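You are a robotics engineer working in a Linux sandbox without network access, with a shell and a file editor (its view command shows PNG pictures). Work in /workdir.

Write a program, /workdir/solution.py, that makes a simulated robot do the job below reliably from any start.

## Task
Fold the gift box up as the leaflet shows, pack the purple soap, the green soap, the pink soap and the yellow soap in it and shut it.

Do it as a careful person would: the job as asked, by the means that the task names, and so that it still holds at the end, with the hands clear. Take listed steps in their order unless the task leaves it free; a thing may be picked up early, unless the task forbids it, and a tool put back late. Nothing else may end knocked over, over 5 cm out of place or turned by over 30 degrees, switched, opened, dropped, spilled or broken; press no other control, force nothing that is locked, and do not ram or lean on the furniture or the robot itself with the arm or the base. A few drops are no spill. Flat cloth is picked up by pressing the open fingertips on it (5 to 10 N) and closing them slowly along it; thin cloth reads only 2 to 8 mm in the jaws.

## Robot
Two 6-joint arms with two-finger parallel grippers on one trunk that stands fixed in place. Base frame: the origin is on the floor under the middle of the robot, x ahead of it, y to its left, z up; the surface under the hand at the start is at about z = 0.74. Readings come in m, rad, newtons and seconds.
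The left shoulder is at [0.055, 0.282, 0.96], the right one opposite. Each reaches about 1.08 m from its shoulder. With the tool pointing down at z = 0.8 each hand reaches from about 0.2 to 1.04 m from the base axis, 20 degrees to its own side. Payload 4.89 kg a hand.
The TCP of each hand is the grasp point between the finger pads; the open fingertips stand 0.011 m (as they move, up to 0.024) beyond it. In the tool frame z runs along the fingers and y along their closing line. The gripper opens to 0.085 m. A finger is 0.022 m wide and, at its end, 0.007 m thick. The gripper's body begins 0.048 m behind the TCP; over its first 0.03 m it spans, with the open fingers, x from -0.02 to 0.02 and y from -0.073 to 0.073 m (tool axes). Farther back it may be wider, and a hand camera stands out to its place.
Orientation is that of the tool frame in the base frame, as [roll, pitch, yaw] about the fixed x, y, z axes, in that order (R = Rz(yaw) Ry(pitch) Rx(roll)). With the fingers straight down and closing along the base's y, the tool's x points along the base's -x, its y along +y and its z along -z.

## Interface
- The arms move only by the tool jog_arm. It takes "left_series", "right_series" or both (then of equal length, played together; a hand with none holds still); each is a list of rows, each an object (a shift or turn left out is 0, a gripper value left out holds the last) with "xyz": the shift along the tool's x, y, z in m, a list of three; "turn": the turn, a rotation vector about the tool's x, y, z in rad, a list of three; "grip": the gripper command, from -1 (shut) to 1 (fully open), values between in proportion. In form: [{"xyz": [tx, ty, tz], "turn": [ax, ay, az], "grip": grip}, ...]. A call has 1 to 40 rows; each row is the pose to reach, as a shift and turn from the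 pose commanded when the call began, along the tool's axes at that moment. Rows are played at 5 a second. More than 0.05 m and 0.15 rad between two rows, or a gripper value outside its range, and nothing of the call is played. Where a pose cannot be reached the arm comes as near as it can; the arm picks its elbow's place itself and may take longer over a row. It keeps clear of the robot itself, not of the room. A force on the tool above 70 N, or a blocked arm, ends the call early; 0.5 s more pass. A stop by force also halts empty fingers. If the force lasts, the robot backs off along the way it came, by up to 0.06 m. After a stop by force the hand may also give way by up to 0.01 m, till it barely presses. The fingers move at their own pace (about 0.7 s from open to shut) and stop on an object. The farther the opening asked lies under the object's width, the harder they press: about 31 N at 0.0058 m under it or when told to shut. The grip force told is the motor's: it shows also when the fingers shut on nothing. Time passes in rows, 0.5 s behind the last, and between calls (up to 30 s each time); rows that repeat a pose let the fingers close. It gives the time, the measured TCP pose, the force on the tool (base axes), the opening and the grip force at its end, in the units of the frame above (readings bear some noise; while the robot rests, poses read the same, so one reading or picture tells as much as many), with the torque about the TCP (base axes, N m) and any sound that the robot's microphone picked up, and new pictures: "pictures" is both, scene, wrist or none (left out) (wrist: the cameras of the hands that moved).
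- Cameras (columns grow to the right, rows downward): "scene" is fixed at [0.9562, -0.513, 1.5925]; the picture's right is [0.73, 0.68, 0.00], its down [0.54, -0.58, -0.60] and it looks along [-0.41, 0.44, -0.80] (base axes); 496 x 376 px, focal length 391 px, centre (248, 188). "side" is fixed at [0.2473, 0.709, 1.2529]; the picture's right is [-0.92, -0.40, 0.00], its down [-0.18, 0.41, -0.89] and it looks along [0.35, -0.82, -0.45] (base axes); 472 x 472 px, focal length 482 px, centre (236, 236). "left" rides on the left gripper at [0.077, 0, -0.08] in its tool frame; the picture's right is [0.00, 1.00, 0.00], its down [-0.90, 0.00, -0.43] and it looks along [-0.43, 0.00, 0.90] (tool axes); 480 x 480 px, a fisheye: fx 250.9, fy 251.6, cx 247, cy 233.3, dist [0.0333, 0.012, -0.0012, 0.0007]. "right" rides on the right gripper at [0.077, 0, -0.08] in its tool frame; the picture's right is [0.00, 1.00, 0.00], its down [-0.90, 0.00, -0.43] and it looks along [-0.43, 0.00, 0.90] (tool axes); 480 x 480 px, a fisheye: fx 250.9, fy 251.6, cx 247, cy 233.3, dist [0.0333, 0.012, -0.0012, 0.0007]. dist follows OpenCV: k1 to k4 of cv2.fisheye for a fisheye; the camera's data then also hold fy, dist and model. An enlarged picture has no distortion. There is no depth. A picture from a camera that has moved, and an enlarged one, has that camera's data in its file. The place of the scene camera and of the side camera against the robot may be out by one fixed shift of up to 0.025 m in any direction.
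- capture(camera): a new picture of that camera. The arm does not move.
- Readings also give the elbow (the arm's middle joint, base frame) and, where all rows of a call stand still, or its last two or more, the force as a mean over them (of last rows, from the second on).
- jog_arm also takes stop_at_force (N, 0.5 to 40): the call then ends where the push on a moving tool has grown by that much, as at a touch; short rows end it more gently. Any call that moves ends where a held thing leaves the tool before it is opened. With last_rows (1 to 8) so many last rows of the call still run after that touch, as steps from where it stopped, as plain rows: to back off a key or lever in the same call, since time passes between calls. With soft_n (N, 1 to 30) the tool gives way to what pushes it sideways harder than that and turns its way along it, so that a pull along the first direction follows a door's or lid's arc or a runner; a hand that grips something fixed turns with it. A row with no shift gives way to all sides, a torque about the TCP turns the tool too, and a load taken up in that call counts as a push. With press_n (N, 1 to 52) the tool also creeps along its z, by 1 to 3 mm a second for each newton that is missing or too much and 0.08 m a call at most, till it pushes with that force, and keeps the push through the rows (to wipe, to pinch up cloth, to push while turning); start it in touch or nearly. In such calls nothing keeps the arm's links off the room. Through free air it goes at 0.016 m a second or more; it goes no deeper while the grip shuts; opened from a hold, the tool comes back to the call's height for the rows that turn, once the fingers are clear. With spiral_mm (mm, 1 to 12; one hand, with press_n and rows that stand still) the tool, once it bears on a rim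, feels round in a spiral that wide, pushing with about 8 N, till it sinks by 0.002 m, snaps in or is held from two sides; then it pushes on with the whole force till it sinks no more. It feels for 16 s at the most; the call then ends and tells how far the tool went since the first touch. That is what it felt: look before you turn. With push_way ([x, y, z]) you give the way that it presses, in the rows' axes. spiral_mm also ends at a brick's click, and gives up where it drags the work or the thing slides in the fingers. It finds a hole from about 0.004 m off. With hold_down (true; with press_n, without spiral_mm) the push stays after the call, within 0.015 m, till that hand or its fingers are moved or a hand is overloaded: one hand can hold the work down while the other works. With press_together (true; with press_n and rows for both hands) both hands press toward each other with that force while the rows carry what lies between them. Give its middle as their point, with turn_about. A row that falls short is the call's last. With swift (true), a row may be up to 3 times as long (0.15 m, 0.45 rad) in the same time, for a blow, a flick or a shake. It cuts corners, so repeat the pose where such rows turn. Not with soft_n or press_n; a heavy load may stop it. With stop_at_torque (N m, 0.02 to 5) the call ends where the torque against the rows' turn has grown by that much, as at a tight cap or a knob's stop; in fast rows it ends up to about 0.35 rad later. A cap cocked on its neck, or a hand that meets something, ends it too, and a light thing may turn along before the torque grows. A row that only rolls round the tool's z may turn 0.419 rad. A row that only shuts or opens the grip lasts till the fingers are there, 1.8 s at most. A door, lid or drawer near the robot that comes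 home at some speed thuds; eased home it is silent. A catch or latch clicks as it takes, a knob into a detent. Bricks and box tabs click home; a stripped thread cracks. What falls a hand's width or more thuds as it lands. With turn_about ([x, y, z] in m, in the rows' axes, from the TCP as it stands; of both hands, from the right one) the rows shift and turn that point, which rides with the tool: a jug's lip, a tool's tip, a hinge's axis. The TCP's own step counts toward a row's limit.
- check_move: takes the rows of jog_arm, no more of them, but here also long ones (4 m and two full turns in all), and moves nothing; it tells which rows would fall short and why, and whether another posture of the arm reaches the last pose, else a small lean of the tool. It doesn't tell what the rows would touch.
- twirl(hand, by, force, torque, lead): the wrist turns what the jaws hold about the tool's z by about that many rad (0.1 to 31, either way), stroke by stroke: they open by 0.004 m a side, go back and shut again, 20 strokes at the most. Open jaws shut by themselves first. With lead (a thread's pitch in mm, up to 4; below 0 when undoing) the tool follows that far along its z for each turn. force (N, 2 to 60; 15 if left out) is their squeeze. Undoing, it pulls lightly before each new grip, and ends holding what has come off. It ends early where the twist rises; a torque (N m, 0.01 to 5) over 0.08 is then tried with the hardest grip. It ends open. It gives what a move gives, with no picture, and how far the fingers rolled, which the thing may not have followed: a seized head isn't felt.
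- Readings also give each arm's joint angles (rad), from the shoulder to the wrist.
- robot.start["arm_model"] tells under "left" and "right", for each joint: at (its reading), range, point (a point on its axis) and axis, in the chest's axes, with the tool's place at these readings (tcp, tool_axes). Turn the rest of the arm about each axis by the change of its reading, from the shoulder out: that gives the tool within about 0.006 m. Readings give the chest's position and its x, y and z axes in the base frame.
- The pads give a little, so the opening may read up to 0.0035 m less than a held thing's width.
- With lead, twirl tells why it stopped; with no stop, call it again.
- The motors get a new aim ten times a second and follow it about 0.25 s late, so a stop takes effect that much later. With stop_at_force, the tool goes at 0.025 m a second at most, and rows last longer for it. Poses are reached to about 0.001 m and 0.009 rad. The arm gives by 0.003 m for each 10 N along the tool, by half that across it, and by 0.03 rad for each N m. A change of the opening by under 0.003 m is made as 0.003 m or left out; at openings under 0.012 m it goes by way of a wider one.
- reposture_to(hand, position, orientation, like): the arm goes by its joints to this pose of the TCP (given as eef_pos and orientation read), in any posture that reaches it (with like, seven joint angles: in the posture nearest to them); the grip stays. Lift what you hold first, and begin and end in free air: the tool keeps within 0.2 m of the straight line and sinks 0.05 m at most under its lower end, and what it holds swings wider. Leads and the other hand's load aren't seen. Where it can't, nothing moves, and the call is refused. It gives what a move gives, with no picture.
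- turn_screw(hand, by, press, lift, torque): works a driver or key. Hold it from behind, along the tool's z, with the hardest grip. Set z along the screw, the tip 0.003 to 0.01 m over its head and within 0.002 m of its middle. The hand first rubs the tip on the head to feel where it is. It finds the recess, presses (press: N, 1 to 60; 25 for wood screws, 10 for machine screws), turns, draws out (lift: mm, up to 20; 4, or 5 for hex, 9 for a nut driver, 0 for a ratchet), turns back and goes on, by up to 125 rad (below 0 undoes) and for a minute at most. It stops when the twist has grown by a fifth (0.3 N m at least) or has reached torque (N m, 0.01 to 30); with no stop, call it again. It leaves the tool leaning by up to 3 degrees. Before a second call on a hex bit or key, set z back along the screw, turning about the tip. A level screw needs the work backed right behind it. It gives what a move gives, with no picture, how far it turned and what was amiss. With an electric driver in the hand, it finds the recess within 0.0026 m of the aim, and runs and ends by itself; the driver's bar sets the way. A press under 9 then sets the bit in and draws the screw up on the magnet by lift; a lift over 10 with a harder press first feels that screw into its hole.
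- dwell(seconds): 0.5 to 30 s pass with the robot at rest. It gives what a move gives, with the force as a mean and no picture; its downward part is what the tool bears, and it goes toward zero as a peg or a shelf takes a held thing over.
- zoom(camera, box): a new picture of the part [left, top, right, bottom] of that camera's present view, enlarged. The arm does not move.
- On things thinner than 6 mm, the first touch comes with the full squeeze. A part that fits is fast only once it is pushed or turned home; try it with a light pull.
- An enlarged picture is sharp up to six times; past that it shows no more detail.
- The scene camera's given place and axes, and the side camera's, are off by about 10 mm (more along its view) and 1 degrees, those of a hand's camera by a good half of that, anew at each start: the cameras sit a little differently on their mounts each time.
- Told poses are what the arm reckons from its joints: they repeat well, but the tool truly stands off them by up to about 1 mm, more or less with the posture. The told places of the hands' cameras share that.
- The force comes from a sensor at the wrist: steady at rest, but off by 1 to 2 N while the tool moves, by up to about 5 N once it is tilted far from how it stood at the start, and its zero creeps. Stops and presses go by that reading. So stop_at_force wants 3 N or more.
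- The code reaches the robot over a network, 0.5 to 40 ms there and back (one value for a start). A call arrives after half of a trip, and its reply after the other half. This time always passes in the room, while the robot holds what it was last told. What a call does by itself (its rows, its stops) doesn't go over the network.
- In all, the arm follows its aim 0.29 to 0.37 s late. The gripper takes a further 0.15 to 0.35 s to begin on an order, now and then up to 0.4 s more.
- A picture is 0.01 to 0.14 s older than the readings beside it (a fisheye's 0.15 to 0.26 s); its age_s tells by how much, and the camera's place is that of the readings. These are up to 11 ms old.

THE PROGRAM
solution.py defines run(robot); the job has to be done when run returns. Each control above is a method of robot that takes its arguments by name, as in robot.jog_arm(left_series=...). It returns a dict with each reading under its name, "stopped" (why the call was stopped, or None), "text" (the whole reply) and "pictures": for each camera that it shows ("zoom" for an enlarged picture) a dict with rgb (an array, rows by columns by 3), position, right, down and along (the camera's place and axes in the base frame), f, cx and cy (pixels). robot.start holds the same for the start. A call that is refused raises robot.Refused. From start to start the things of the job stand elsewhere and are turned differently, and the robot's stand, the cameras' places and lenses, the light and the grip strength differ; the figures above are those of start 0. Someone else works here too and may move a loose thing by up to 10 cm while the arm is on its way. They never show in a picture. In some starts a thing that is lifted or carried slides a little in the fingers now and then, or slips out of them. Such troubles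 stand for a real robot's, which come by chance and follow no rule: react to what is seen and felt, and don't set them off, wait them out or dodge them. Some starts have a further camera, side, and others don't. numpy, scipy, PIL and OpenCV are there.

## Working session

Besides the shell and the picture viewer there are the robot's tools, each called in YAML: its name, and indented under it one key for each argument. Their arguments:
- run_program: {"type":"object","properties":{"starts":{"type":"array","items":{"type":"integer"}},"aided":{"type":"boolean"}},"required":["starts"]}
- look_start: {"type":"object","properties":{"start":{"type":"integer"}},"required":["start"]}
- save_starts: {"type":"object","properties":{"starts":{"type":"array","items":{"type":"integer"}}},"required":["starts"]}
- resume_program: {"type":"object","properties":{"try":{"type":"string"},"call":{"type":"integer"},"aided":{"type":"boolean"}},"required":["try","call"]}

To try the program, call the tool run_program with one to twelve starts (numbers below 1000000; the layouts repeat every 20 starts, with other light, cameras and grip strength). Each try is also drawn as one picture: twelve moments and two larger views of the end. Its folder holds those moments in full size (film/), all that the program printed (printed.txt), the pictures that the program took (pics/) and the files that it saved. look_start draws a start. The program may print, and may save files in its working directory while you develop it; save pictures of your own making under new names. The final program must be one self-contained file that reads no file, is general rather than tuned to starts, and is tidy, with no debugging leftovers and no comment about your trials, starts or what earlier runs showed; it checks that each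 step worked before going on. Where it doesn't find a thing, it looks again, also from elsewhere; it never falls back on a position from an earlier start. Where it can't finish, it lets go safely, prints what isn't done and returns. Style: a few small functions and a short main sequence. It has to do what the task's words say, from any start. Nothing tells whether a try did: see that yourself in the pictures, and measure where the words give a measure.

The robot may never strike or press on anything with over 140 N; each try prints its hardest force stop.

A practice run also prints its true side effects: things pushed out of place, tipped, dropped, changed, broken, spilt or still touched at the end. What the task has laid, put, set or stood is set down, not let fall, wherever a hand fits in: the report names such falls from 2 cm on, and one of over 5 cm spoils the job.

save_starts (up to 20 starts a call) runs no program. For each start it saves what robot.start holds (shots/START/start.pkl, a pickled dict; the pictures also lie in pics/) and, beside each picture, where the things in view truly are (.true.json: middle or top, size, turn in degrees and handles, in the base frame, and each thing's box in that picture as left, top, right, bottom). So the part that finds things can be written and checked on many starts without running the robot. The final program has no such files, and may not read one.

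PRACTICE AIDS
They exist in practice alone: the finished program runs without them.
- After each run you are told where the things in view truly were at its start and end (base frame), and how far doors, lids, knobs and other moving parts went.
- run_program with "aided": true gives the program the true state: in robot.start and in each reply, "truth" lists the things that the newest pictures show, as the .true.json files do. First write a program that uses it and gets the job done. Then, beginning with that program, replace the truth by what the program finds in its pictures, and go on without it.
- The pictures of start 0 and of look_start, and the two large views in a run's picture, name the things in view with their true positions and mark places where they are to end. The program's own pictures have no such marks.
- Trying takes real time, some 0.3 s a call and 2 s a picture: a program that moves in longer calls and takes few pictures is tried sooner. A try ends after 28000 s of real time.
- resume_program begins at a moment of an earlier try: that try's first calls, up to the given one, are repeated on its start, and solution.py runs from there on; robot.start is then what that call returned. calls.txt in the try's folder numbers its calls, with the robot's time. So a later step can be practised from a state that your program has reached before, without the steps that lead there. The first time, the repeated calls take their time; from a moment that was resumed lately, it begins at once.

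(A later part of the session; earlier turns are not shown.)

run_program:
  starts: [161,163,164,168,171,173,176,179]
  aided: true

```text
start 161: the program ran to its end; ended at 1096 s after 602 calls; force stops 0; side effects: gift soap was dropped, not set down; soap was let fall 18 cm into its place; picture: runs/050_start161/film.png
truly, at the start (base frame, m): gift box middle [0.516, 0.111, 0.741], turned 150.0 degrees; soap middle [0.635, 0.443, 0.75], turned -146.0 degrees; gift box inside top [0.516, 0.11, 0.742], turned 150.0 degrees; soap middle [0.54, 0.403, 0.75], turned 40.0 degrees; soap middle [0.457, -0.368, 0.75], turned 91.0 degrees; soap middle [0.696, -0.231, 0.75], turned -153.0 degrees; gift box left lid wing middle [0.501, -0.124, 0.741], turned to 0.0 degrees (shut 90.0, open 0.0); gift box left back ear middle [0.561, -0.036, 0.741], turned to 0.0 degrees (shut 90.0, open 0.0); gift box lid middle [0.413, -0.07, 0.741], turned to 0.0 degrees (shut 90.0, open 0.0); gift box lid flap middle [0.365, -0.155, 0.741], turned to 0.0 degrees (shut 90.0, open 0.0); gift box inner wall middle [0.597, 0.251, 0.741], turned to -0.0 degrees (shut 90.0, open 0.0); gift box wall top middle [0.583, 0.227, 0.741], turned to -0.0 degrees (shut 90.0, open 0.0); gift box back wall middle [0.464, 0.019, 0.741], turned to -0.0 degrees (shut 90.0, open 0.0); gift box right front ear middle [0.472, 0.258, 0.741], turned to -0.0 degrees (shut 90.0, open 0.0); gift box front wall middle [0.569, 0.202, 0.741], turned to -0.0 degrees (shut 90.0, open 0.0); gift box left side middle [0.614, 0.055, 0.741], turned to -0.0 degrees (shut 90.0, open 0.0)
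truly, at the end (base frame, m): gift box middle [0.498, 0.017, 0.741], turned 179.0 degrees; soap middle [0.529, 0.046, 0.752], turned 89.0 degrees; gift box inside top [0.498, 0.015, 0.742], turned 179.0 degrees; soap middle [0.467, 0.05, 0.752], turned 89.0 degrees; soap middle [0.533, -0.389, 0.75], turned -179.0 degrees; soap middle [0.465, -0.02, 0.752], turned -135.0 degrees; gift box back wall middle [0.496, -0.064, 0.767], turned to 87.7 degrees (shut 90.0, open 0.0); gift box right back ear middle [0.438, -0.06, 0.767], turned to 89.5 degrees (shut 90.0, open 0.0); gift box lid middle [0.498, 0.011, 0.793], turned to 92.3 degrees (shut 90.0, open 0.0); gift box left back ear middle [0.555, -0.062, 0.767], turned to 89.5 degrees (shut 90.0, open 0.0); gift box right lid wing middle [0.417, 0.016, 0.773], turned to 93.3 degrees (shut 90.0, open 0.0); gift box left lid wing middle [0.58, 0.013, 0.773], turned to 92.8 degrees (shut 90.0, open 0.0); gift box right side middle [0.412, 0.018, 0.767], turned to 89.2 degrees (shut 90.0, open 0.0); gift box left side middle [0.584, 0.015, 0.767], turned to 89.2 degrees (shut 90.0, open 0.0); gift box wall top middle [0.5, 0.094, 0.793], turned to 87.2 degrees (shut 90.0, open 0.0); gift box front wall middle [0.5, 0.096, 0.767], turned to 89.5 degrees (shut 90.0, open 0.0)
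truly, parts that move: gift box left lid wing turns from 90 (shut) to 0 (open) degrees: 0 at the start, 0 to 156.3 on the way, 92.8 at the end; gift box left back ear turns from 90 (shut) to 0 (open) degrees: 0 at the start, -9 to 151.4 on the way, 89.5 at the end; gift box lid turns from 90 (shut) to 0 (open) degrees: 0 at the start, 0 to 92.3 on the way, 92.3 at the end; gift box lid flap turns from 90 (shut) to 0 (open) degrees: 0 at the start, 0 to 106.6 on the way, 87.6 at the end; gift box inner wall turns from 90 (shut) to 0 (open) degrees: -0 at the start, -0 to 129.8 on the way, 92 at the end; gift box wall top turns from 90 (shut) to 0 (open) degrees: -0 at the start, -0.6 to 88.8 on the way, 87.2 at the end; gift box back wall turns from 90 (shut) to 0 (open) degrees: -0 at the start, -1.2 to 90.5 on the way, 87.7 at the end; gift box right front ear turns from 90 (shut) to 0 (open) degrees: -0 at the start, -9.8 to 152.7 on the way, 89.6 at the end

start 163: the program ran to its end; ended at 1071 s after 618 calls; force stops 0; side effects: gift soap was dropped, not set down; gift soap was dropped, not set down; gift soap was dropped, not set down; soap was let fall 8 cm into its place; soap was let fall 18 cm into its place; soap was let fall 18 cm into its place; picture: runs/050_start163/film.png
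truly, at the start (base frame, m): gift box middle [0.588, 0.044, 0.741], turned 147.0 degrees; soap middle [0.5, 0.293, 0.75], turned 121.0 degrees; gift box inside top [0.588, 0.043, 0.742], turned 147.0 degrees; soap middle [0.624, 0.39, 0.75], turned 126.0 degrees; soap middle [0.608, -0.473, 0.75], turned 128.0 degrees; soap middle [0.678, -0.387, 0.75], turned 98.0 degrees; gift box right front ear middle [0.552, 0.194, 0.741], turned to -0.0 degrees (shut 90.0, open 0.0); gift box wall top middle [0.661, 0.157, 0.741], turned to -0.0 degrees (shut 90.0, open 0.0); gift box front wall middle [0.645, 0.133, 0.741], turned to -0.0 degrees (shut 90.0, open 0.0); gift box inner wall middle [0.676, 0.181, 0.741], turned to -0.0 degrees (shut 90.0, open 0.0); gift box right side middle [0.494, 0.105, 0.741], turned to 0.0 degrees (shut 90.0, open 0.0); gift box left front ear middle [0.74, 0.073, 0.741], turned to -0.0 degrees (shut 90.0, open 0.0); gift box right back ear middle [0.438, 0.016, 0.741], turned to 0.0 degrees (shut 90.0, open 0.0); gift box left side middle [0.683, -0.016, 0.741], turned to -0.0 degrees (shut 90.0, open 0.0); gift box back wall middle [0.531, -0.045, 0.741], turned to -0.0 degrees (shut 90.0, open 0.0); gift box left lid wing middle [0.561, -0.189, 0.741], turned to 0.0 degrees (shut 90.0, open 0.0)
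truly, at the end (base frame, m): gift box middle [0.591, 0.017, 0.741], turned -177.0 degrees; soap middle [0.556, 0.048, 0.752], turned 93.0 degrees; gift box inside top [0.591, 0.016, 0.742], turned -177.0 degrees; soap middle [0.616, 0.052, 0.752], turned 92.0 degrees; soap middle [0.56, -0.024, 0.752], turned 93.0 degrees; soap middle [0.616, -0.02, 0.752], turned -86.0 degrees; gift box back wall middle [0.595, -0.063, 0.767], turned to 87.7 degrees (shut 90.0, open 0.0); gift box lid middle [0.591, 0.012, 0.793], turned to 92.0 degrees (shut 90.0, open 0.0); gift box right back ear middle [0.536, -0.063, 0.767], turned to 89.5 degrees (shut 90.0, open 0.0); gift box left back ear middle [0.653, -0.057, 0.767], turned to 89.5 degrees (shut 90.0, open 0.0); gift box right lid wing middle [0.509, 0.012, 0.773], turned to 90.9 degrees (shut 90.0, open 0.0); gift box left lid wing middle [0.672, 0.019, 0.773], turned to 93.5 degrees (shut 90.0, open 0.0); gift box right side middle [0.505, 0.013, 0.767], turned to 89.2 degrees (shut 90.0, open 0.0); gift box left side middle [0.677, 0.021, 0.767], turned to 89.2 degrees (shut 90.0, open 0.0); gift box wall top middle [0.588, 0.095, 0.793], turned to 86.9 degrees (shut 90.0, open 0.0); gift box front wall middle [0.587, 0.097, 0.767], turned to 89.5 degrees (shut 90.0, open 0.0)
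truly, parts that move: gift box right front ear turns from 90 (shut) to 0 (open) degrees: -0 at the start, -4.9 to 154.2 on the way, 89.6 at the end; gift box wall top turns from 90 (shut) to 0 (open) degrees: -0 at the start, -0 to 88.4 on the way, 86.9 at the end; gift box front wall turns from 90 (shut) to 0 (open) degrees: -0 at the start, -0 to 90.5 on the way, 89.5 at the end; gift box inner wall turns from 90 (shut) to 0 (open) degrees: -0 at the start, -0 to 127.1 on the way, 92.3 at the end; gift box right side turns from 90 (shut) to 0 (open) degrees: 0 at the start, 0 to 140 on the way, 89.2 at the end; gift box left front ear turns from 90 (shut) to 0 (open) degrees: -0 at the start, -6.1 to 149.4 on the way, 89.6 at the end; gift box right back ear turns from 90 (shut) to 0 (open) degrees: 0 at the start, -4.8 to 151.6 on the way, 89.5 at the end; gift box left side turns from 90 (shut) to 0 (open) degrees: -0 at the start, -0 to 140.6 on the way, 89.2 at the end

start 164: the program ran to its end; ended at 1055 s after 594 calls; force stops 0; side effects: gift soap was dropped, not set down; soap was let fall 18 cm into its place; picture: runs/050_start164/film.png
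truly, at the start (base frame, m): gift box middle [0.643, -0.042, 0.741], turned -142.0 degrees; soap middle [0.857, 0.291, 0.75], turned -169.0 degrees; gift box inside top [0.644, -0.043, 0.742], turned -142.0 degrees; soap middle [0.728, 0.287, 0.75], turned -118.0 degrees; soap middle [0.779, -0.384, 0.75], turned 108.0 degrees; soap middle [0.885, -0.234, 0.752], turned -137.0 degrees; gift box left front ear middle [0.665, 0.111, 0.741], turned to 0.0 degrees (shut 90.0, open 0.0); gift box inner wall middle [0.543, 0.085, 0.741], turned to -0.0 degrees (shut 90.0, open 0.0); gift box wall top middle [0.56, 0.064, 0.741], turned to -0.0 degrees (shut 90.0, open 0.0); gift box right lid wing middle [0.693, -0.272, 0.741], turned to 0.0 degrees (shut 90.0, open 0.0); gift box front wall middle [0.578, 0.041, 0.741], turned to -0.0 degrees (shut 90.0, open 0.0); gift box lid flap middle [0.832, -0.282, 0.741], turned to -0.0 degrees (shut 90.0, open 0.0); gift box left side middle [0.731, 0.028, 0.741], turned to 0.0 degrees (shut 90.0, open 0.0); gift box lid middle [0.772, -0.205, 0.741], turned to -0.0 degrees (shut 90.0, open 0.0); gift box right back ear middle [0.62, -0.193, 0.741], turned to 0.0 degrees (shut 90.0, open 0.0); gift box back wall middle [0.709, -0.125, 0.741], turned to 0.0 degrees (shut 90.0, open 0.0)
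truly, at the end (base frame, m): gift box middle [0.646, 0.025, 0.741], turned -178.0 degrees; soap middle [0.675, 0.057, 0.752], turned 91.0 degrees; gift box inside top [0.646, 0.023, 0.742], turned -178.0 degrees; soap middle [0.613, 0.053, 0.752], turned 93.0 degrees; soap middle [0.761, -0.486, 0.75], turned -180.0 degrees; soap middle [0.685, -0.007, 0.752], turned -26.0 degrees; gift box back wall middle [0.648, -0.056, 0.767], turned to 87.7 degrees (shut 90.0, open 0.0); gift box lid middle [0.646, 0.019, 0.793], turned to 92.1 degrees (shut 90.0, open 0.0); gift box right back ear middle [0.59, -0.055, 0.767], turned to 89.5 degrees (shut 90.0, open 0.0); gift box left back ear middle [0.707, -0.051, 0.767], turned to 89.5 degrees (shut 90.0, open 0.0); gift box right lid wing middle [0.564, 0.02, 0.773], turned to 93.1 degrees (shut 90.0, open 0.0); gift box left lid wing middle [0.727, 0.025, 0.773], turned to 92.4 degrees (shut 90.0, open 0.0); gift box right side middle [0.559, 0.022, 0.767], turned to 89.2 degrees (shut 90.0, open 0.0); gift box left side middle [0.732, 0.027, 0.767], turned to 89.2 degrees (shut 90.0, open 0.0); gift box wall top middle [0.643, 0.102, 0.793], turned to 87.1 degrees (shut 90.0, open 0.0); gift box lid flap middle [0.643, 0.096, 0.772], turned to 87.7 degrees (shut 90.0, open 0.0)
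truly, parts that move: gift box left front ear turns from 90 (shut) to 0 (open) degrees: 0 at the start, -7.5 to 150.1 on the way, 89.6 at the end; gift box inner wall turns from 90 (shut) to 0 (open) degrees: -0 at the start, -0 to 129.6 on the way, 92.1 at the end; gift box wall top turns from 90 (shut) to 0 (open) degrees: -0 at the start, -0 to 88.7 on the way, 87.1 at the end; gift box right lid wing turns from 90 (shut) to 0 (open) degrees: 0 at the start, 0 to 156.9 on the way, 93.1 at the end; gift box front wall turns from 90 (shut) to 0 (open) degrees: -0 at the start, -0 to 90.5 on the way, 89.5 at the end; gift box lid flap turns from 90 (shut) to 0 (open) degrees: -0 at the start, -0 to 100.8 on the way, 87.7 at the end; gift box left side turns from 90 (shut) to 0 (open) degrees: 0 at the start, 0 to 141.3 on the way, 89.2 at the end; gift box lid turns from 90 (shut) to 0 (open) degrees: -0 at the start, -0 to 92.1 on the way, 92.1 at the end

start 168: the program ran to its end; ended at 991 s after 554 calls; force stops 0; side effects: gift soap was dropped, not set down; gift soap was dropped, not set down; soap was let fall 8 cm into its place; soap was let fall 8 cm into its place; picture: runs/050_start168/film.png
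truly, at the start (base frame, m): gift box middle [0.706, 0.11, 0.741], turned 153.0 degrees; soap middle [0.798, 0.413, 0.75], turned -76.0 degrees; gift box inside top [0.705, 0.109, 0.742], turned 153.0 degrees; soap middle [0.613, 0.416, 0.75], turned 33.0 degrees; soap middle [0.735, -0.404, 0.75], turned 74.0 degrees; soap middle [0.673, -0.303, 0.75], turned 163.0 degrees; gift box left lid wing middle [0.701, -0.125, 0.741], turned to 0.0 degrees (shut 90.0, open 0.0); gift box lid flap middle [0.566, -0.162, 0.741], turned to 0.0 degrees (shut 90.0, open 0.0); gift box lid middle [0.611, -0.075, 0.741], turned to 0.0 degrees (shut 90.0, open 0.0); gift box right front ear middle [0.655, 0.255, 0.741], turned to -0.0 degrees (shut 90.0, open 0.0); gift box left back ear middle [0.757, -0.035, 0.741], turned to 0.0 degrees (shut 90.0, open 0.0); gift box back wall middle [0.657, 0.016, 0.741], turned to -0.0 degrees (shut 90.0, open 0.0); gift box right lid wing middle [0.518, -0.031, 0.741], turned to 0.0 degrees (shut 90.0, open 0.0); gift box inner wall middle [0.78, 0.254, 0.741], turned to -0.0 degrees (shut 90.0, open 0.0); gift box wall top middle [0.767, 0.229, 0.741], turned to -0.0 degrees (shut 90.0, open 0.0); gift box front wall middle [0.754, 0.204, 0.741], turned to -0.0 degrees (shut 90.0, open 0.0)
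truly, at the end (base frame, m): gift box middle [0.694, 0.026, 0.741], turned -179.0 degrees; soap middle [0.72, 0.057, 0.752], turned -82.0 degrees; gift box inside top [0.694, 0.024, 0.742], turned -179.0 degrees; soap middle [0.654, 0.057, 0.752], turned -93.0 degrees; soap middle [0.735, -0.404, 0.75], turned 74.0 degrees; soap middle [0.662, -0.011, 0.752], turned -89.0 degrees; gift box back wall middle [0.695, -0.055, 0.767], turned to 87.7 degrees (shut 90.0, open 0.0); gift box lid middle [0.694, 0.02, 0.793], turned to 91.9 degrees (shut 90.0, open 0.0); gift box left back ear middle [0.754, -0.051, 0.767], turned to 89.5 degrees (shut 90.0, open 0.0); gift box right back ear middle [0.637, -0.053, 0.767], turned to 89.5 degrees (shut 90.0, open 0.0); gift box left lid wing middle [0.775, 0.025, 0.773], turned to 93.1 degrees (shut 90.0, open 0.0); gift box right lid wing middle [0.612, 0.023, 0.773], turned to 91.9 degrees (shut 90.0, open 0.0); gift box left side middle [0.78, 0.027, 0.767], turned to 89.2 degrees (shut 90.0, open 0.0); gift box right side middle [0.608, 0.024, 0.767], turned to 89.5 degrees (shut 90.0, open 0.0); gift box wall top middle [0.693, 0.103, 0.793], turned to 87.6 degrees (shut 90.0, open 0.0); gift box front wall middle [0.692, 0.105, 0.767], turned to 89.5 degrees (shut 90.0, open 0.0)
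truly, parts that move: gift box left lid wing turns from 90 (shut) to 0 (open) degrees: 0 at the start, 0 to 156.8 on the way, 93.1 at the end; gift box lid flap turns from 90 (shut) to 0 (open) degrees: 0 at the start, 0 to 102.4 on the way, 87.9 at the end; gift box lid turns from 90 (shut) to 0 (open) degrees: 0 at the start, 0 to 91.9 on the way, 91.9 at the end; gift box right front ear turns from 90 (shut) to 0 (open) degrees: -0 at the start, -7.4 to 153.4 on the way, 89.6 at the end; gift box left back ear turns from 90 (shut) to 0 (open) degrees: 0 at the start, -6.3 to 151.5 on the way, 89.5 at the end; gift box back wall turns from 90 (shut) to 0 (open) degrees: -0 at the start, -1 to 90.5 on the way, 87.7 at the end; gift box right lid wing turns from 90 (shut) to 0 (open) degrees: 0 at the start, 0 to 154.6 on the way, 91.9 at the end; gift box inner wall turns from 90 (shut) to 0 (open) degrees: -0 at the start, -0 to 127.6 on the way, 91.6 at the end

start 171: the program ran to its end; ended at 1352 s after 767 calls; force stops 0; side effects: gift soap was dropped, not set down; gift soap was dropped, not set down; soap was let fall 5 cm into its place; soap was let fall 18 cm into its place; picture: runs/050_start171/film.png
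truly, at the start (base frame, m): gift box middle [0.714, 0.169, 0.741], turned 142.0 degrees; soap middle [0.549, 0.446, 0.75], turned 140.0 degrees; gift box inside top [0.713, 0.168, 0.742], turned 142.0 degrees; soap middle [0.81, 0.367, 0.75], turned 143.0 degrees; soap middle [0.62, -0.23, 0.75], turned 6.0 degrees; soap middle [0.788, -0.235, 0.75], turned 13.0 degrees; gift box left lid wing middle [0.665, -0.061, 0.741], turned to 0.0 degrees (shut 90.0, open 0.0); gift box lid flap middle [0.526, -0.072, 0.741], turned to -0.0 degrees (shut 90.0, open 0.0); gift box right front ear middle [0.691, 0.321, 0.741], turned to -0.0 degrees (shut 90.0, open 0.0); gift box lid middle [0.586, 0.005, 0.741], turned to 0.0 degrees (shut 90.0, open 0.0); gift box left back ear middle [0.738, 0.017, 0.741], turned to 0.0 degrees (shut 90.0, open 0.0); gift box right side middle [0.626, 0.238, 0.741], turned to -0.0 degrees (shut 90.0, open 0.0); gift box back wall middle [0.649, 0.085, 0.741], turned to -0.0 degrees (shut 90.0, open 0.0); gift box right lid wing middle [0.503, 0.065, 0.741], turned to 0.0 degrees (shut 90.0, open 0.0); gift box wall top middle [0.797, 0.274, 0.741], turned to -0.0 degrees (shut 90.0, open 0.0); gift box inner wall middle [0.814, 0.296, 0.741], turned to -0.0 degrees (shut 90.0, open 0.0)
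truly, at the end (base frame, m): gift box middle [0.665, 0.03, 0.741], turned -177.0 degrees; soap middle [0.63, 0.057, 0.752], turned -87.0 degrees; gift box inside top [0.665, 0.029, 0.742], turned -177.0 degrees; soap middle [0.697, 0.063, 0.752], turned 93.0 degrees; soap middle [0.701, -0.007, 0.752], turned 94.0 degrees; soap middle [0.639, -0.011, 0.752], turned -87.0 degrees; gift box back wall middle [0.67, -0.051, 0.767], turned to 87.7 degrees (shut 90.0, open 0.0); gift box lid middle [0.666, 0.024, 0.794], turned to 91.7 degrees (shut 90.0, open 0.0); gift box left back ear middle [0.728, -0.044, 0.767], turned to 89.5 degrees (shut 90.0, open 0.0); gift box right back ear middle [0.612, -0.051, 0.766], turned to 89.5 degrees (shut 90.0, open 0.0); gift box right lid wing middle [0.584, 0.023, 0.773], turned to 93.1 degrees (shut 90.0, open 0.0); gift box left lid wing middle [0.747, 0.033, 0.773], turned to 92.5 degrees (shut 90.0, open 0.0); gift box right side middle [0.58, 0.025, 0.767], turned to 90.6 degrees (shut 90.0, open 0.0); gift box left side middle [0.752, 0.035, 0.767], turned to 89.2 degrees (shut 90.0, open 0.0); gift box wall top middle [0.661, 0.107, 0.793], turned to 87.5 degrees (shut 90.0, open 0.0); gift box lid flap middle [0.661, 0.101, 0.773], turned to 88.0 degrees (shut 90.0, open 0.0)
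truly, parts that move: gift box left lid wing turns from 90 (shut) to 0 (open) degrees: 0 at the start, 0 to 156.6 on the way, 92.5 at the end; gift box lid flap turns from 90 (shut) to 0 (open) degrees: -0 at the start, -0 to 100.9 on the way, 88 at the end; gift box right front ear turns from 90 (shut) to 0 (open) degrees: -0 at the start, -8.4 to 151.1 on the way, 89.6 at the end; gift box lid turns from 90 (shut) to 0 (open) degrees: 0 at the start, 0 to 91.7 on the way, 91.7 at the end; gift box left back ear turns from 90 (shut) to 0 (open) degrees: 0 at the start, -5.2 to 152.1 on the way, 89.5 at the end; gift box right side turns from 90 (shut) to 0 (open) degrees: -0 at the start, -0 to 141.9 on the way, 90.6 at the end; gift box back wall turns from 90 (shut) to 0 (open) degrees: -0 at the start, -0.8 to 90.5 on the way, 87.7 at the end; gift box right lid wing turns from 90 (shut) to 0 (open) degrees: 0 at the start, 0 to 156.8 on the way, 93.1 at the end

start 173: the program ran to its end; ended at 981 s after 546 calls; force stops 0; side effects: gift soap was dropped, not set down; soap was let fall 18 cm into its place; picture: runs/050_start173/film.png
truly, at the start (base frame, m): gift box middle [0.53, 0.02, 0.741], turned 54.0 degrees; soap middle [0.52, 0.468, 0.75], turned -168.0 degrees; gift box inside top [0.529, 0.021, 0.742], turned 54.0 degrees; soap middle [0.717, 0.227, 0.75], turned -18.0 degrees; soap middle [0.469, -0.269, 0.75], turned -96.0 degrees; soap middle [0.691, -0.404, 0.75], turned 127.0 degrees; gift box left front ear middle [0.551, -0.133, 0.741], turned to -0.0 degrees (shut 90.0, open 0.0); gift box inner wall middle [0.661, -0.075, 0.741], turned to -0.0 degrees (shut 90.0, open 0.0); gift box wall top middle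 [0.639, -0.058, 0.741], turned to -0.0 degrees (shut 90.0, open 0.0); gift box right back ear middle [0.51, 0.172, 0.741], turned to 0.0 degrees (shut 90.0, open 0.0); gift box front wall middle [0.616, -0.042, 0.741], turned to -0.0 degrees (shut 90.0, open 0.0); gift box right lid wing middle [0.419, 0.228, 0.741], turned to 0.0 degrees (shut 90.0, open 0.0); gift box left side middle [0.464, -0.071, 0.741], turned to 0.0 degrees (shut 90.0, open 0.0); gift box right side middle [0.596, 0.111, 0.741], turned to -0.0 degrees (shut 90.0, open 0.0); gift box right front ear middle [0.682, 0.048, 0.741], turned to -0.0 degrees (shut 90.0, open 0.0); gift box back wall middle [0.444, 0.082, 0.741], turned to -0.0 degrees (shut 90.0, open 0.0)
truly, at the end (base frame, m): gift box middle [0.491, -0.034, 0.741], turned 3.0 degrees; soap middle [0.523, -0.066, 0.752], turned 93.0 degrees; gift box inside top [0.491, -0.033, 0.742], turned 3.0 degrees; soap middle [0.521, -0.001, 0.752], turned -89.0 degrees; soap middle [0.459, -0.064, 0.752], turned -87.0 degrees; soap middle [0.457, 0.003, 0.752], turned -87.0 degrees; gift box back wall middle [0.487, 0.046, 0.767], turned to 87.7 degrees (shut 90.0, open 0.0); gift box lid middle [0.491, -0.029, 0.794], turned to 91.7 degrees (shut 90.0, open 0.0); gift box left back ear middle [0.429, 0.04, 0.767], turned to 89.5 degrees (shut 90.0, open 0.0); gift box right back ear middle [0.545, 0.046, 0.767], turned to 89.5 degrees (shut 90.0, open 0.0); gift box left lid wing middle [0.409, -0.036, 0.773], turned to 92.0 degrees (shut 90.0, open 0.0); gift box right lid wing middle [0.572, -0.029, 0.773], turned to 92.6 degrees (shut 90.0, open 0.0); gift box left side middle [0.405, -0.038, 0.767], turned to 89.2 degrees (shut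 90.0, open 0.0); gift box right side middle [0.577, -0.03, 0.767], turned to 90.0 degrees (shut 90.0, open 0.0); gift box wall top middle [0.494, -0.112, 0.793], turned to 87.4 degrees (shut 90.0, open 0.0); gift box lid flap middle [0.494, -0.105, 0.773], turned to 88.1 degrees (shut 90.0, open 0.0)
truly, parts that move: gift box left front ear turns from 90 (shut) to 0 (open) degrees: -0 at the start, -6.2 to 151.9 on the way, 89.6 at the end; gift box inner wall turns from 90 (shut) to 0 (open) degrees: -0 at the start, -0 to 139.7 on the way, 91.8 at the end; gift box wall top turns from 90 (shut) to 0 (open) degrees: -0 at the start, -0 to 88.9 on the way, 87.4 at the end; gift box right back ear turns from 90 (shut) to 0 (open) degrees: 0 at the start, -6.7 to 151.2 on the way, 89.5 at the end; gift box front wall turns from 90 (shut) to 0 (open) degrees: -0 at the start, -0 to 90.6 on the way, 89.5 at the end; gift box right lid wing turns from 90 (shut) to 0 (open) degrees: 0 at the start, 0 to 155.9 on the way, 92.6 at the end; gift box left side turns from 90 (shut) to 0 (open) degrees: 0 at the start, 0 to 140.7 on the way, 89.2 at the end; gift box right side turns from 90 (shut) to 0 (open) degrees: -0 at the start, -0 to 140.9 on the way, 90 at the end

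start 176: the program ran to its end; ended at 1103 s after 613 calls; force stops 0; side effects: gift soap was dropped, not set down; soap was let fall 16 cm into its place; picture: runs/050_start176/film.png
truly, at the start (base frame, m): gift box middle [0.737, -0.055, 0.741], turned 4.0 degrees; soap middle [0.558, 0.41, 0.75], turned 168.0 degrees; gift box inside top [0.737, -0.053, 0.742], turned 4.0 degrees; soap middle [0.758, 0.335, 0.75], turned -174.0 degrees; soap middle [0.869, -0.374, 0.75], turned 76.0 degrees; soap middle [0.718, -0.386, 0.75], turned 155.0 degrees; gift box lid flap middle [0.716, 0.25, 0.741], turned to 0.0 degrees (shut 90.0, open 0.0); gift box left front ear middle [0.632, -0.168, 0.741], turned to -0.0 degrees (shut 90.0, open 0.0); gift box left side middle [0.625, -0.062, 0.741], turned to -0.0 degrees (shut 90.0, open 0.0); gift box lid middle [0.723, 0.153, 0.741], turned to 0.0 degrees (shut 90.0, open 0.0); gift box wall top middle [0.746, -0.188, 0.741], turned to -0.0 degrees (shut 90.0, open 0.0); gift box inner wall middle [0.748, -0.216, 0.741], turned to -0.0 degrees (shut 90.0, open 0.0); gift box front wall middle [0.744, -0.16, 0.741], turned to -0.0 degrees (shut 90.0, open 0.0); gift box left lid wing middle [0.62, 0.149, 0.741], turned to 0.0 degrees (shut 90.0, open 0.0); gift box right lid wing middle [0.825, 0.163, 0.741], turned to 0.0 degrees (shut 90.0, open 0.0); gift box left back ear middle [0.618, 0.043, 0.741], turned to 0.0 degrees (shut 90.0, open 0.0)
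truly, at the end (base frame, m): gift box middle [0.637, -0.026, 0.741], turned -1.0 degrees; soap middle [0.666, -0.058, 0.752], turned -90.0 degrees; gift box inside top [0.637, -0.025, 0.742], turned -1.0 degrees; soap middle [0.605, 0.013, 0.752], turned -91.0 degrees; soap middle [0.869, -0.374, 0.75], turned 76.0 degrees; soap middle [0.604, -0.053, 0.752], turned 89.0 degrees; gift box back wall middle [0.638, 0.055, 0.767], turned to 87.7 degrees (shut 90.0, open 0.0); gift box lid middle [0.637, -0.02, 0.793], turned to 92.1 degrees (shut 90.0, open 0.0); gift box right back ear middle [0.697, 0.051, 0.767], turned to 89.5 degrees (shut 90.0, open 0.0); gift box left back ear middle [0.58, 0.053, 0.767], turned to 89.5 degrees (shut 90.0, open 0.0); gift box right lid wing middle [0.718, -0.025, 0.773], turned to 93.5 degrees (shut 90.0, open 0.0); gift box left lid wing middle [0.555, -0.022, 0.773], turned to 92.4 degrees (shut 90.0, open 0.0); gift box left side middle [0.551, -0.024, 0.767], turned to 90.4 degrees (shut 90.0, open 0.0); gift box right side middle [0.723, -0.027, 0.767], turned to 89.6 degrees (shut 90.0, open 0.0); gift box wall top middle [0.635, -0.103, 0.793], turned to 87.3 degrees (shut 90.0, open 0.0); gift box lid flap middle [0.635, -0.097, 0.772], turned to 87.7 degrees (shut 90.0, open 0.0)
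truly, parts that move: gift box lid flap turns from 90 (shut) to 0 (open) degrees: 0 at the start, 0 to 102.3 on the way, 87.7 at the end; gift box left front ear turns from 90 (shut) to 0 (open) degrees: -0 at the start, -6.9 to 155.5 on the way, 89.6 at the end; gift box left side turns from 90 (shut) to 0 (open) degrees: -0 at the start, -0 to 141 on the way, 90.4 at the end; gift box lid turns from 90 (shut) to 0 (open) degrees: 0 at the start, 0 to 92.1 on the way, 92.1 at the end; gift box wall top turns from 90 (shut) to 0 (open) degrees: -0 at the start, -0 to 88.9 on the way, 87.3 at the end; gift box inner wall turns from 90 (shut) to 0 (open) degrees: -0 at the start, -0 to 128.1 on the way, 91.9 at the end; gift box front wall turns from 90 (shut) to 0 (open) degrees: -0 at the start, -0 to 90.5 on the way, 89.5 at the end; gift box left lid wing turns from 90 (shut) to 0 (open) degrees: 0 at the start, 0 to 155.6 on the way, 92.4 at the end

start 179: the program ran to its end; ended at 1198 s after 673 calls; force stops 0; side effects: gift soap was dropped, not set down; soap was let fall 8 cm into its place; picture: runs/050_start179/film.png
truly, at the start (base frame, m): gift box middle [0.615, 0.002, 0.741], turned -150.0 degrees; soap middle [0.709, 0.503, 0.75], turned 69.0 degrees; gift box inside top [0.615, 0.001, 0.742], turned -150.0 degrees; soap middle [0.607, 0.427, 0.75], turned 17.0 degrees; soap middle [0.598, -0.282, 0.751], turned 38.0 degrees; soap middle [0.703, -0.265, 0.752], turned -70.0 degrees; gift box right back ear middle [0.57, -0.144, 0.741], turned to 0.0 degrees (shut 90.0, open 0.0); gift box right lid wing middle [0.63, -0.232, 0.741], turned to -0.0 degrees (shut 90.0, open 0.0); gift box right side middle [0.517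, -0.053, 0.741], turned to 0.0 degrees (shut 90.0, open 0.0); gift box back wall middle [0.667, -0.09, 0.741], turned to -0.0 degrees (shut 90.0, open 0.0); gift box lid middle [0.717, -0.178, 0.741], turned to -0.0 degrees (shut 90.0, open 0.0); gift box right front ear middle [0.465, 0.04, 0.741], turned to 0.0 degrees (shut 90.0, open 0.0); gift box left front ear middle [0.659, 0.15, 0.741], turned to -0.0 degrees (shut 90.0, open 0.0); gift box lid flap middle [0.766, -0.263, 0.741], turned to 0.0 degrees (shut 90.0, open 0.0); gift box front wall middle [0.563, 0.094, 0.741], turned to -0.0 degrees (shut 90.0, open 0.0); gift box left back ear middle [0.764, -0.034, 0.741], turned to 0.0 degrees (shut 90.0, open 0.0)
truly, at the end (base frame, m): gift box middle [0.549, 0.03, 0.741], turned -178.0 degrees; soap middle [0.58, 0.064, 0.752], turned -89.0 degrees; gift box inside top [0.549, 0.029, 0.742], turned -178.0 degrees; soap middle [0.516, 0.06, 0.752], turned -88.0 degrees; soap middle [0.578, -0.442, 0.75], turned 1.0 degrees; soap middle [0.518, -0.009, 0.752], turned -88.0 degrees; gift box back wall middle [0.552, -0.05, 0.767], turned to 87.7 degrees (shut 90.0, open 0.0); gift box lid middle [0.549, 0.025, 0.793], turned to 92.0 degrees (shut 90.0, open 0.0); gift box left back ear middle [0.61, -0.045, 0.767], turned to 89.5 degrees (shut 90.0, open 0.0); gift box right back ear middle [0.493, -0.049, 0.767], turned to 89.5 degrees (shut 90.0, open 0.0); gift box left lid wing middle [0.63, 0.032, 0.773], turned to 92.6 degrees (shut 90.0, open 0.0); gift box right lid wing middle [0.467, 0.025, 0.773], turned to 91.3 degrees (shut 90.0, open 0.0); gift box left side middle [0.635, 0.034, 0.767], turned to 89.2 degrees (shut 90.0, open 0.0); gift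 box right side middle [0.462, 0.027, 0.767], turned to 89.2 degrees (shut 90.0, open 0.0); gift box wall top middle [0.545, 0.108, 0.793], turned to 86.9 degrees (shut 90.0, open 0.0); gift box front wall middle [0.545, 0.11, 0.767], turned to 89.5 degrees (shut 90.0, open 0.0)
truly, parts that move: gift box right back ear turns from 90 (shut) to 0 (open) degrees: 0 at the start, -8 to 152.1 on the way, 89.5 at the end; gift box right lid wing turns from 90 (shut) to 0 (open) degrees: -0 at the start, -0 to 153.5 on the way, 91.3 at the end; gift box right side turns from 90 (shut) to 0 (open) degrees: 0 at the start, 0 to 141.6 on the way, 89.2 at the end; gift box back wall turns from 90 (shut) to 0 (open) degrees: -0 at the start, -1.6 to 90.5 on the way, 87.7 at the end; gift box lid turns from 90 (shut) to 0 (open) degrees: -0 at the start, -0 to 92 on the way, 92 at the end; gift box right front ear turns from 90 (shut) to 0 (open) degrees: 0 at the start, -8 to 149.6 on the way, 89.6 at the end; gift box left front ear turns from 90 (shut) to 0 (open) degrees: -0 at the start, -6.9 to 150.5 on the way, 89.6 at the end; gift box lid flap turns from 90 (shut) to 0 (open) degrees: 0 at the start, 0 to 102.4 on the way, 87.8 at the end
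```

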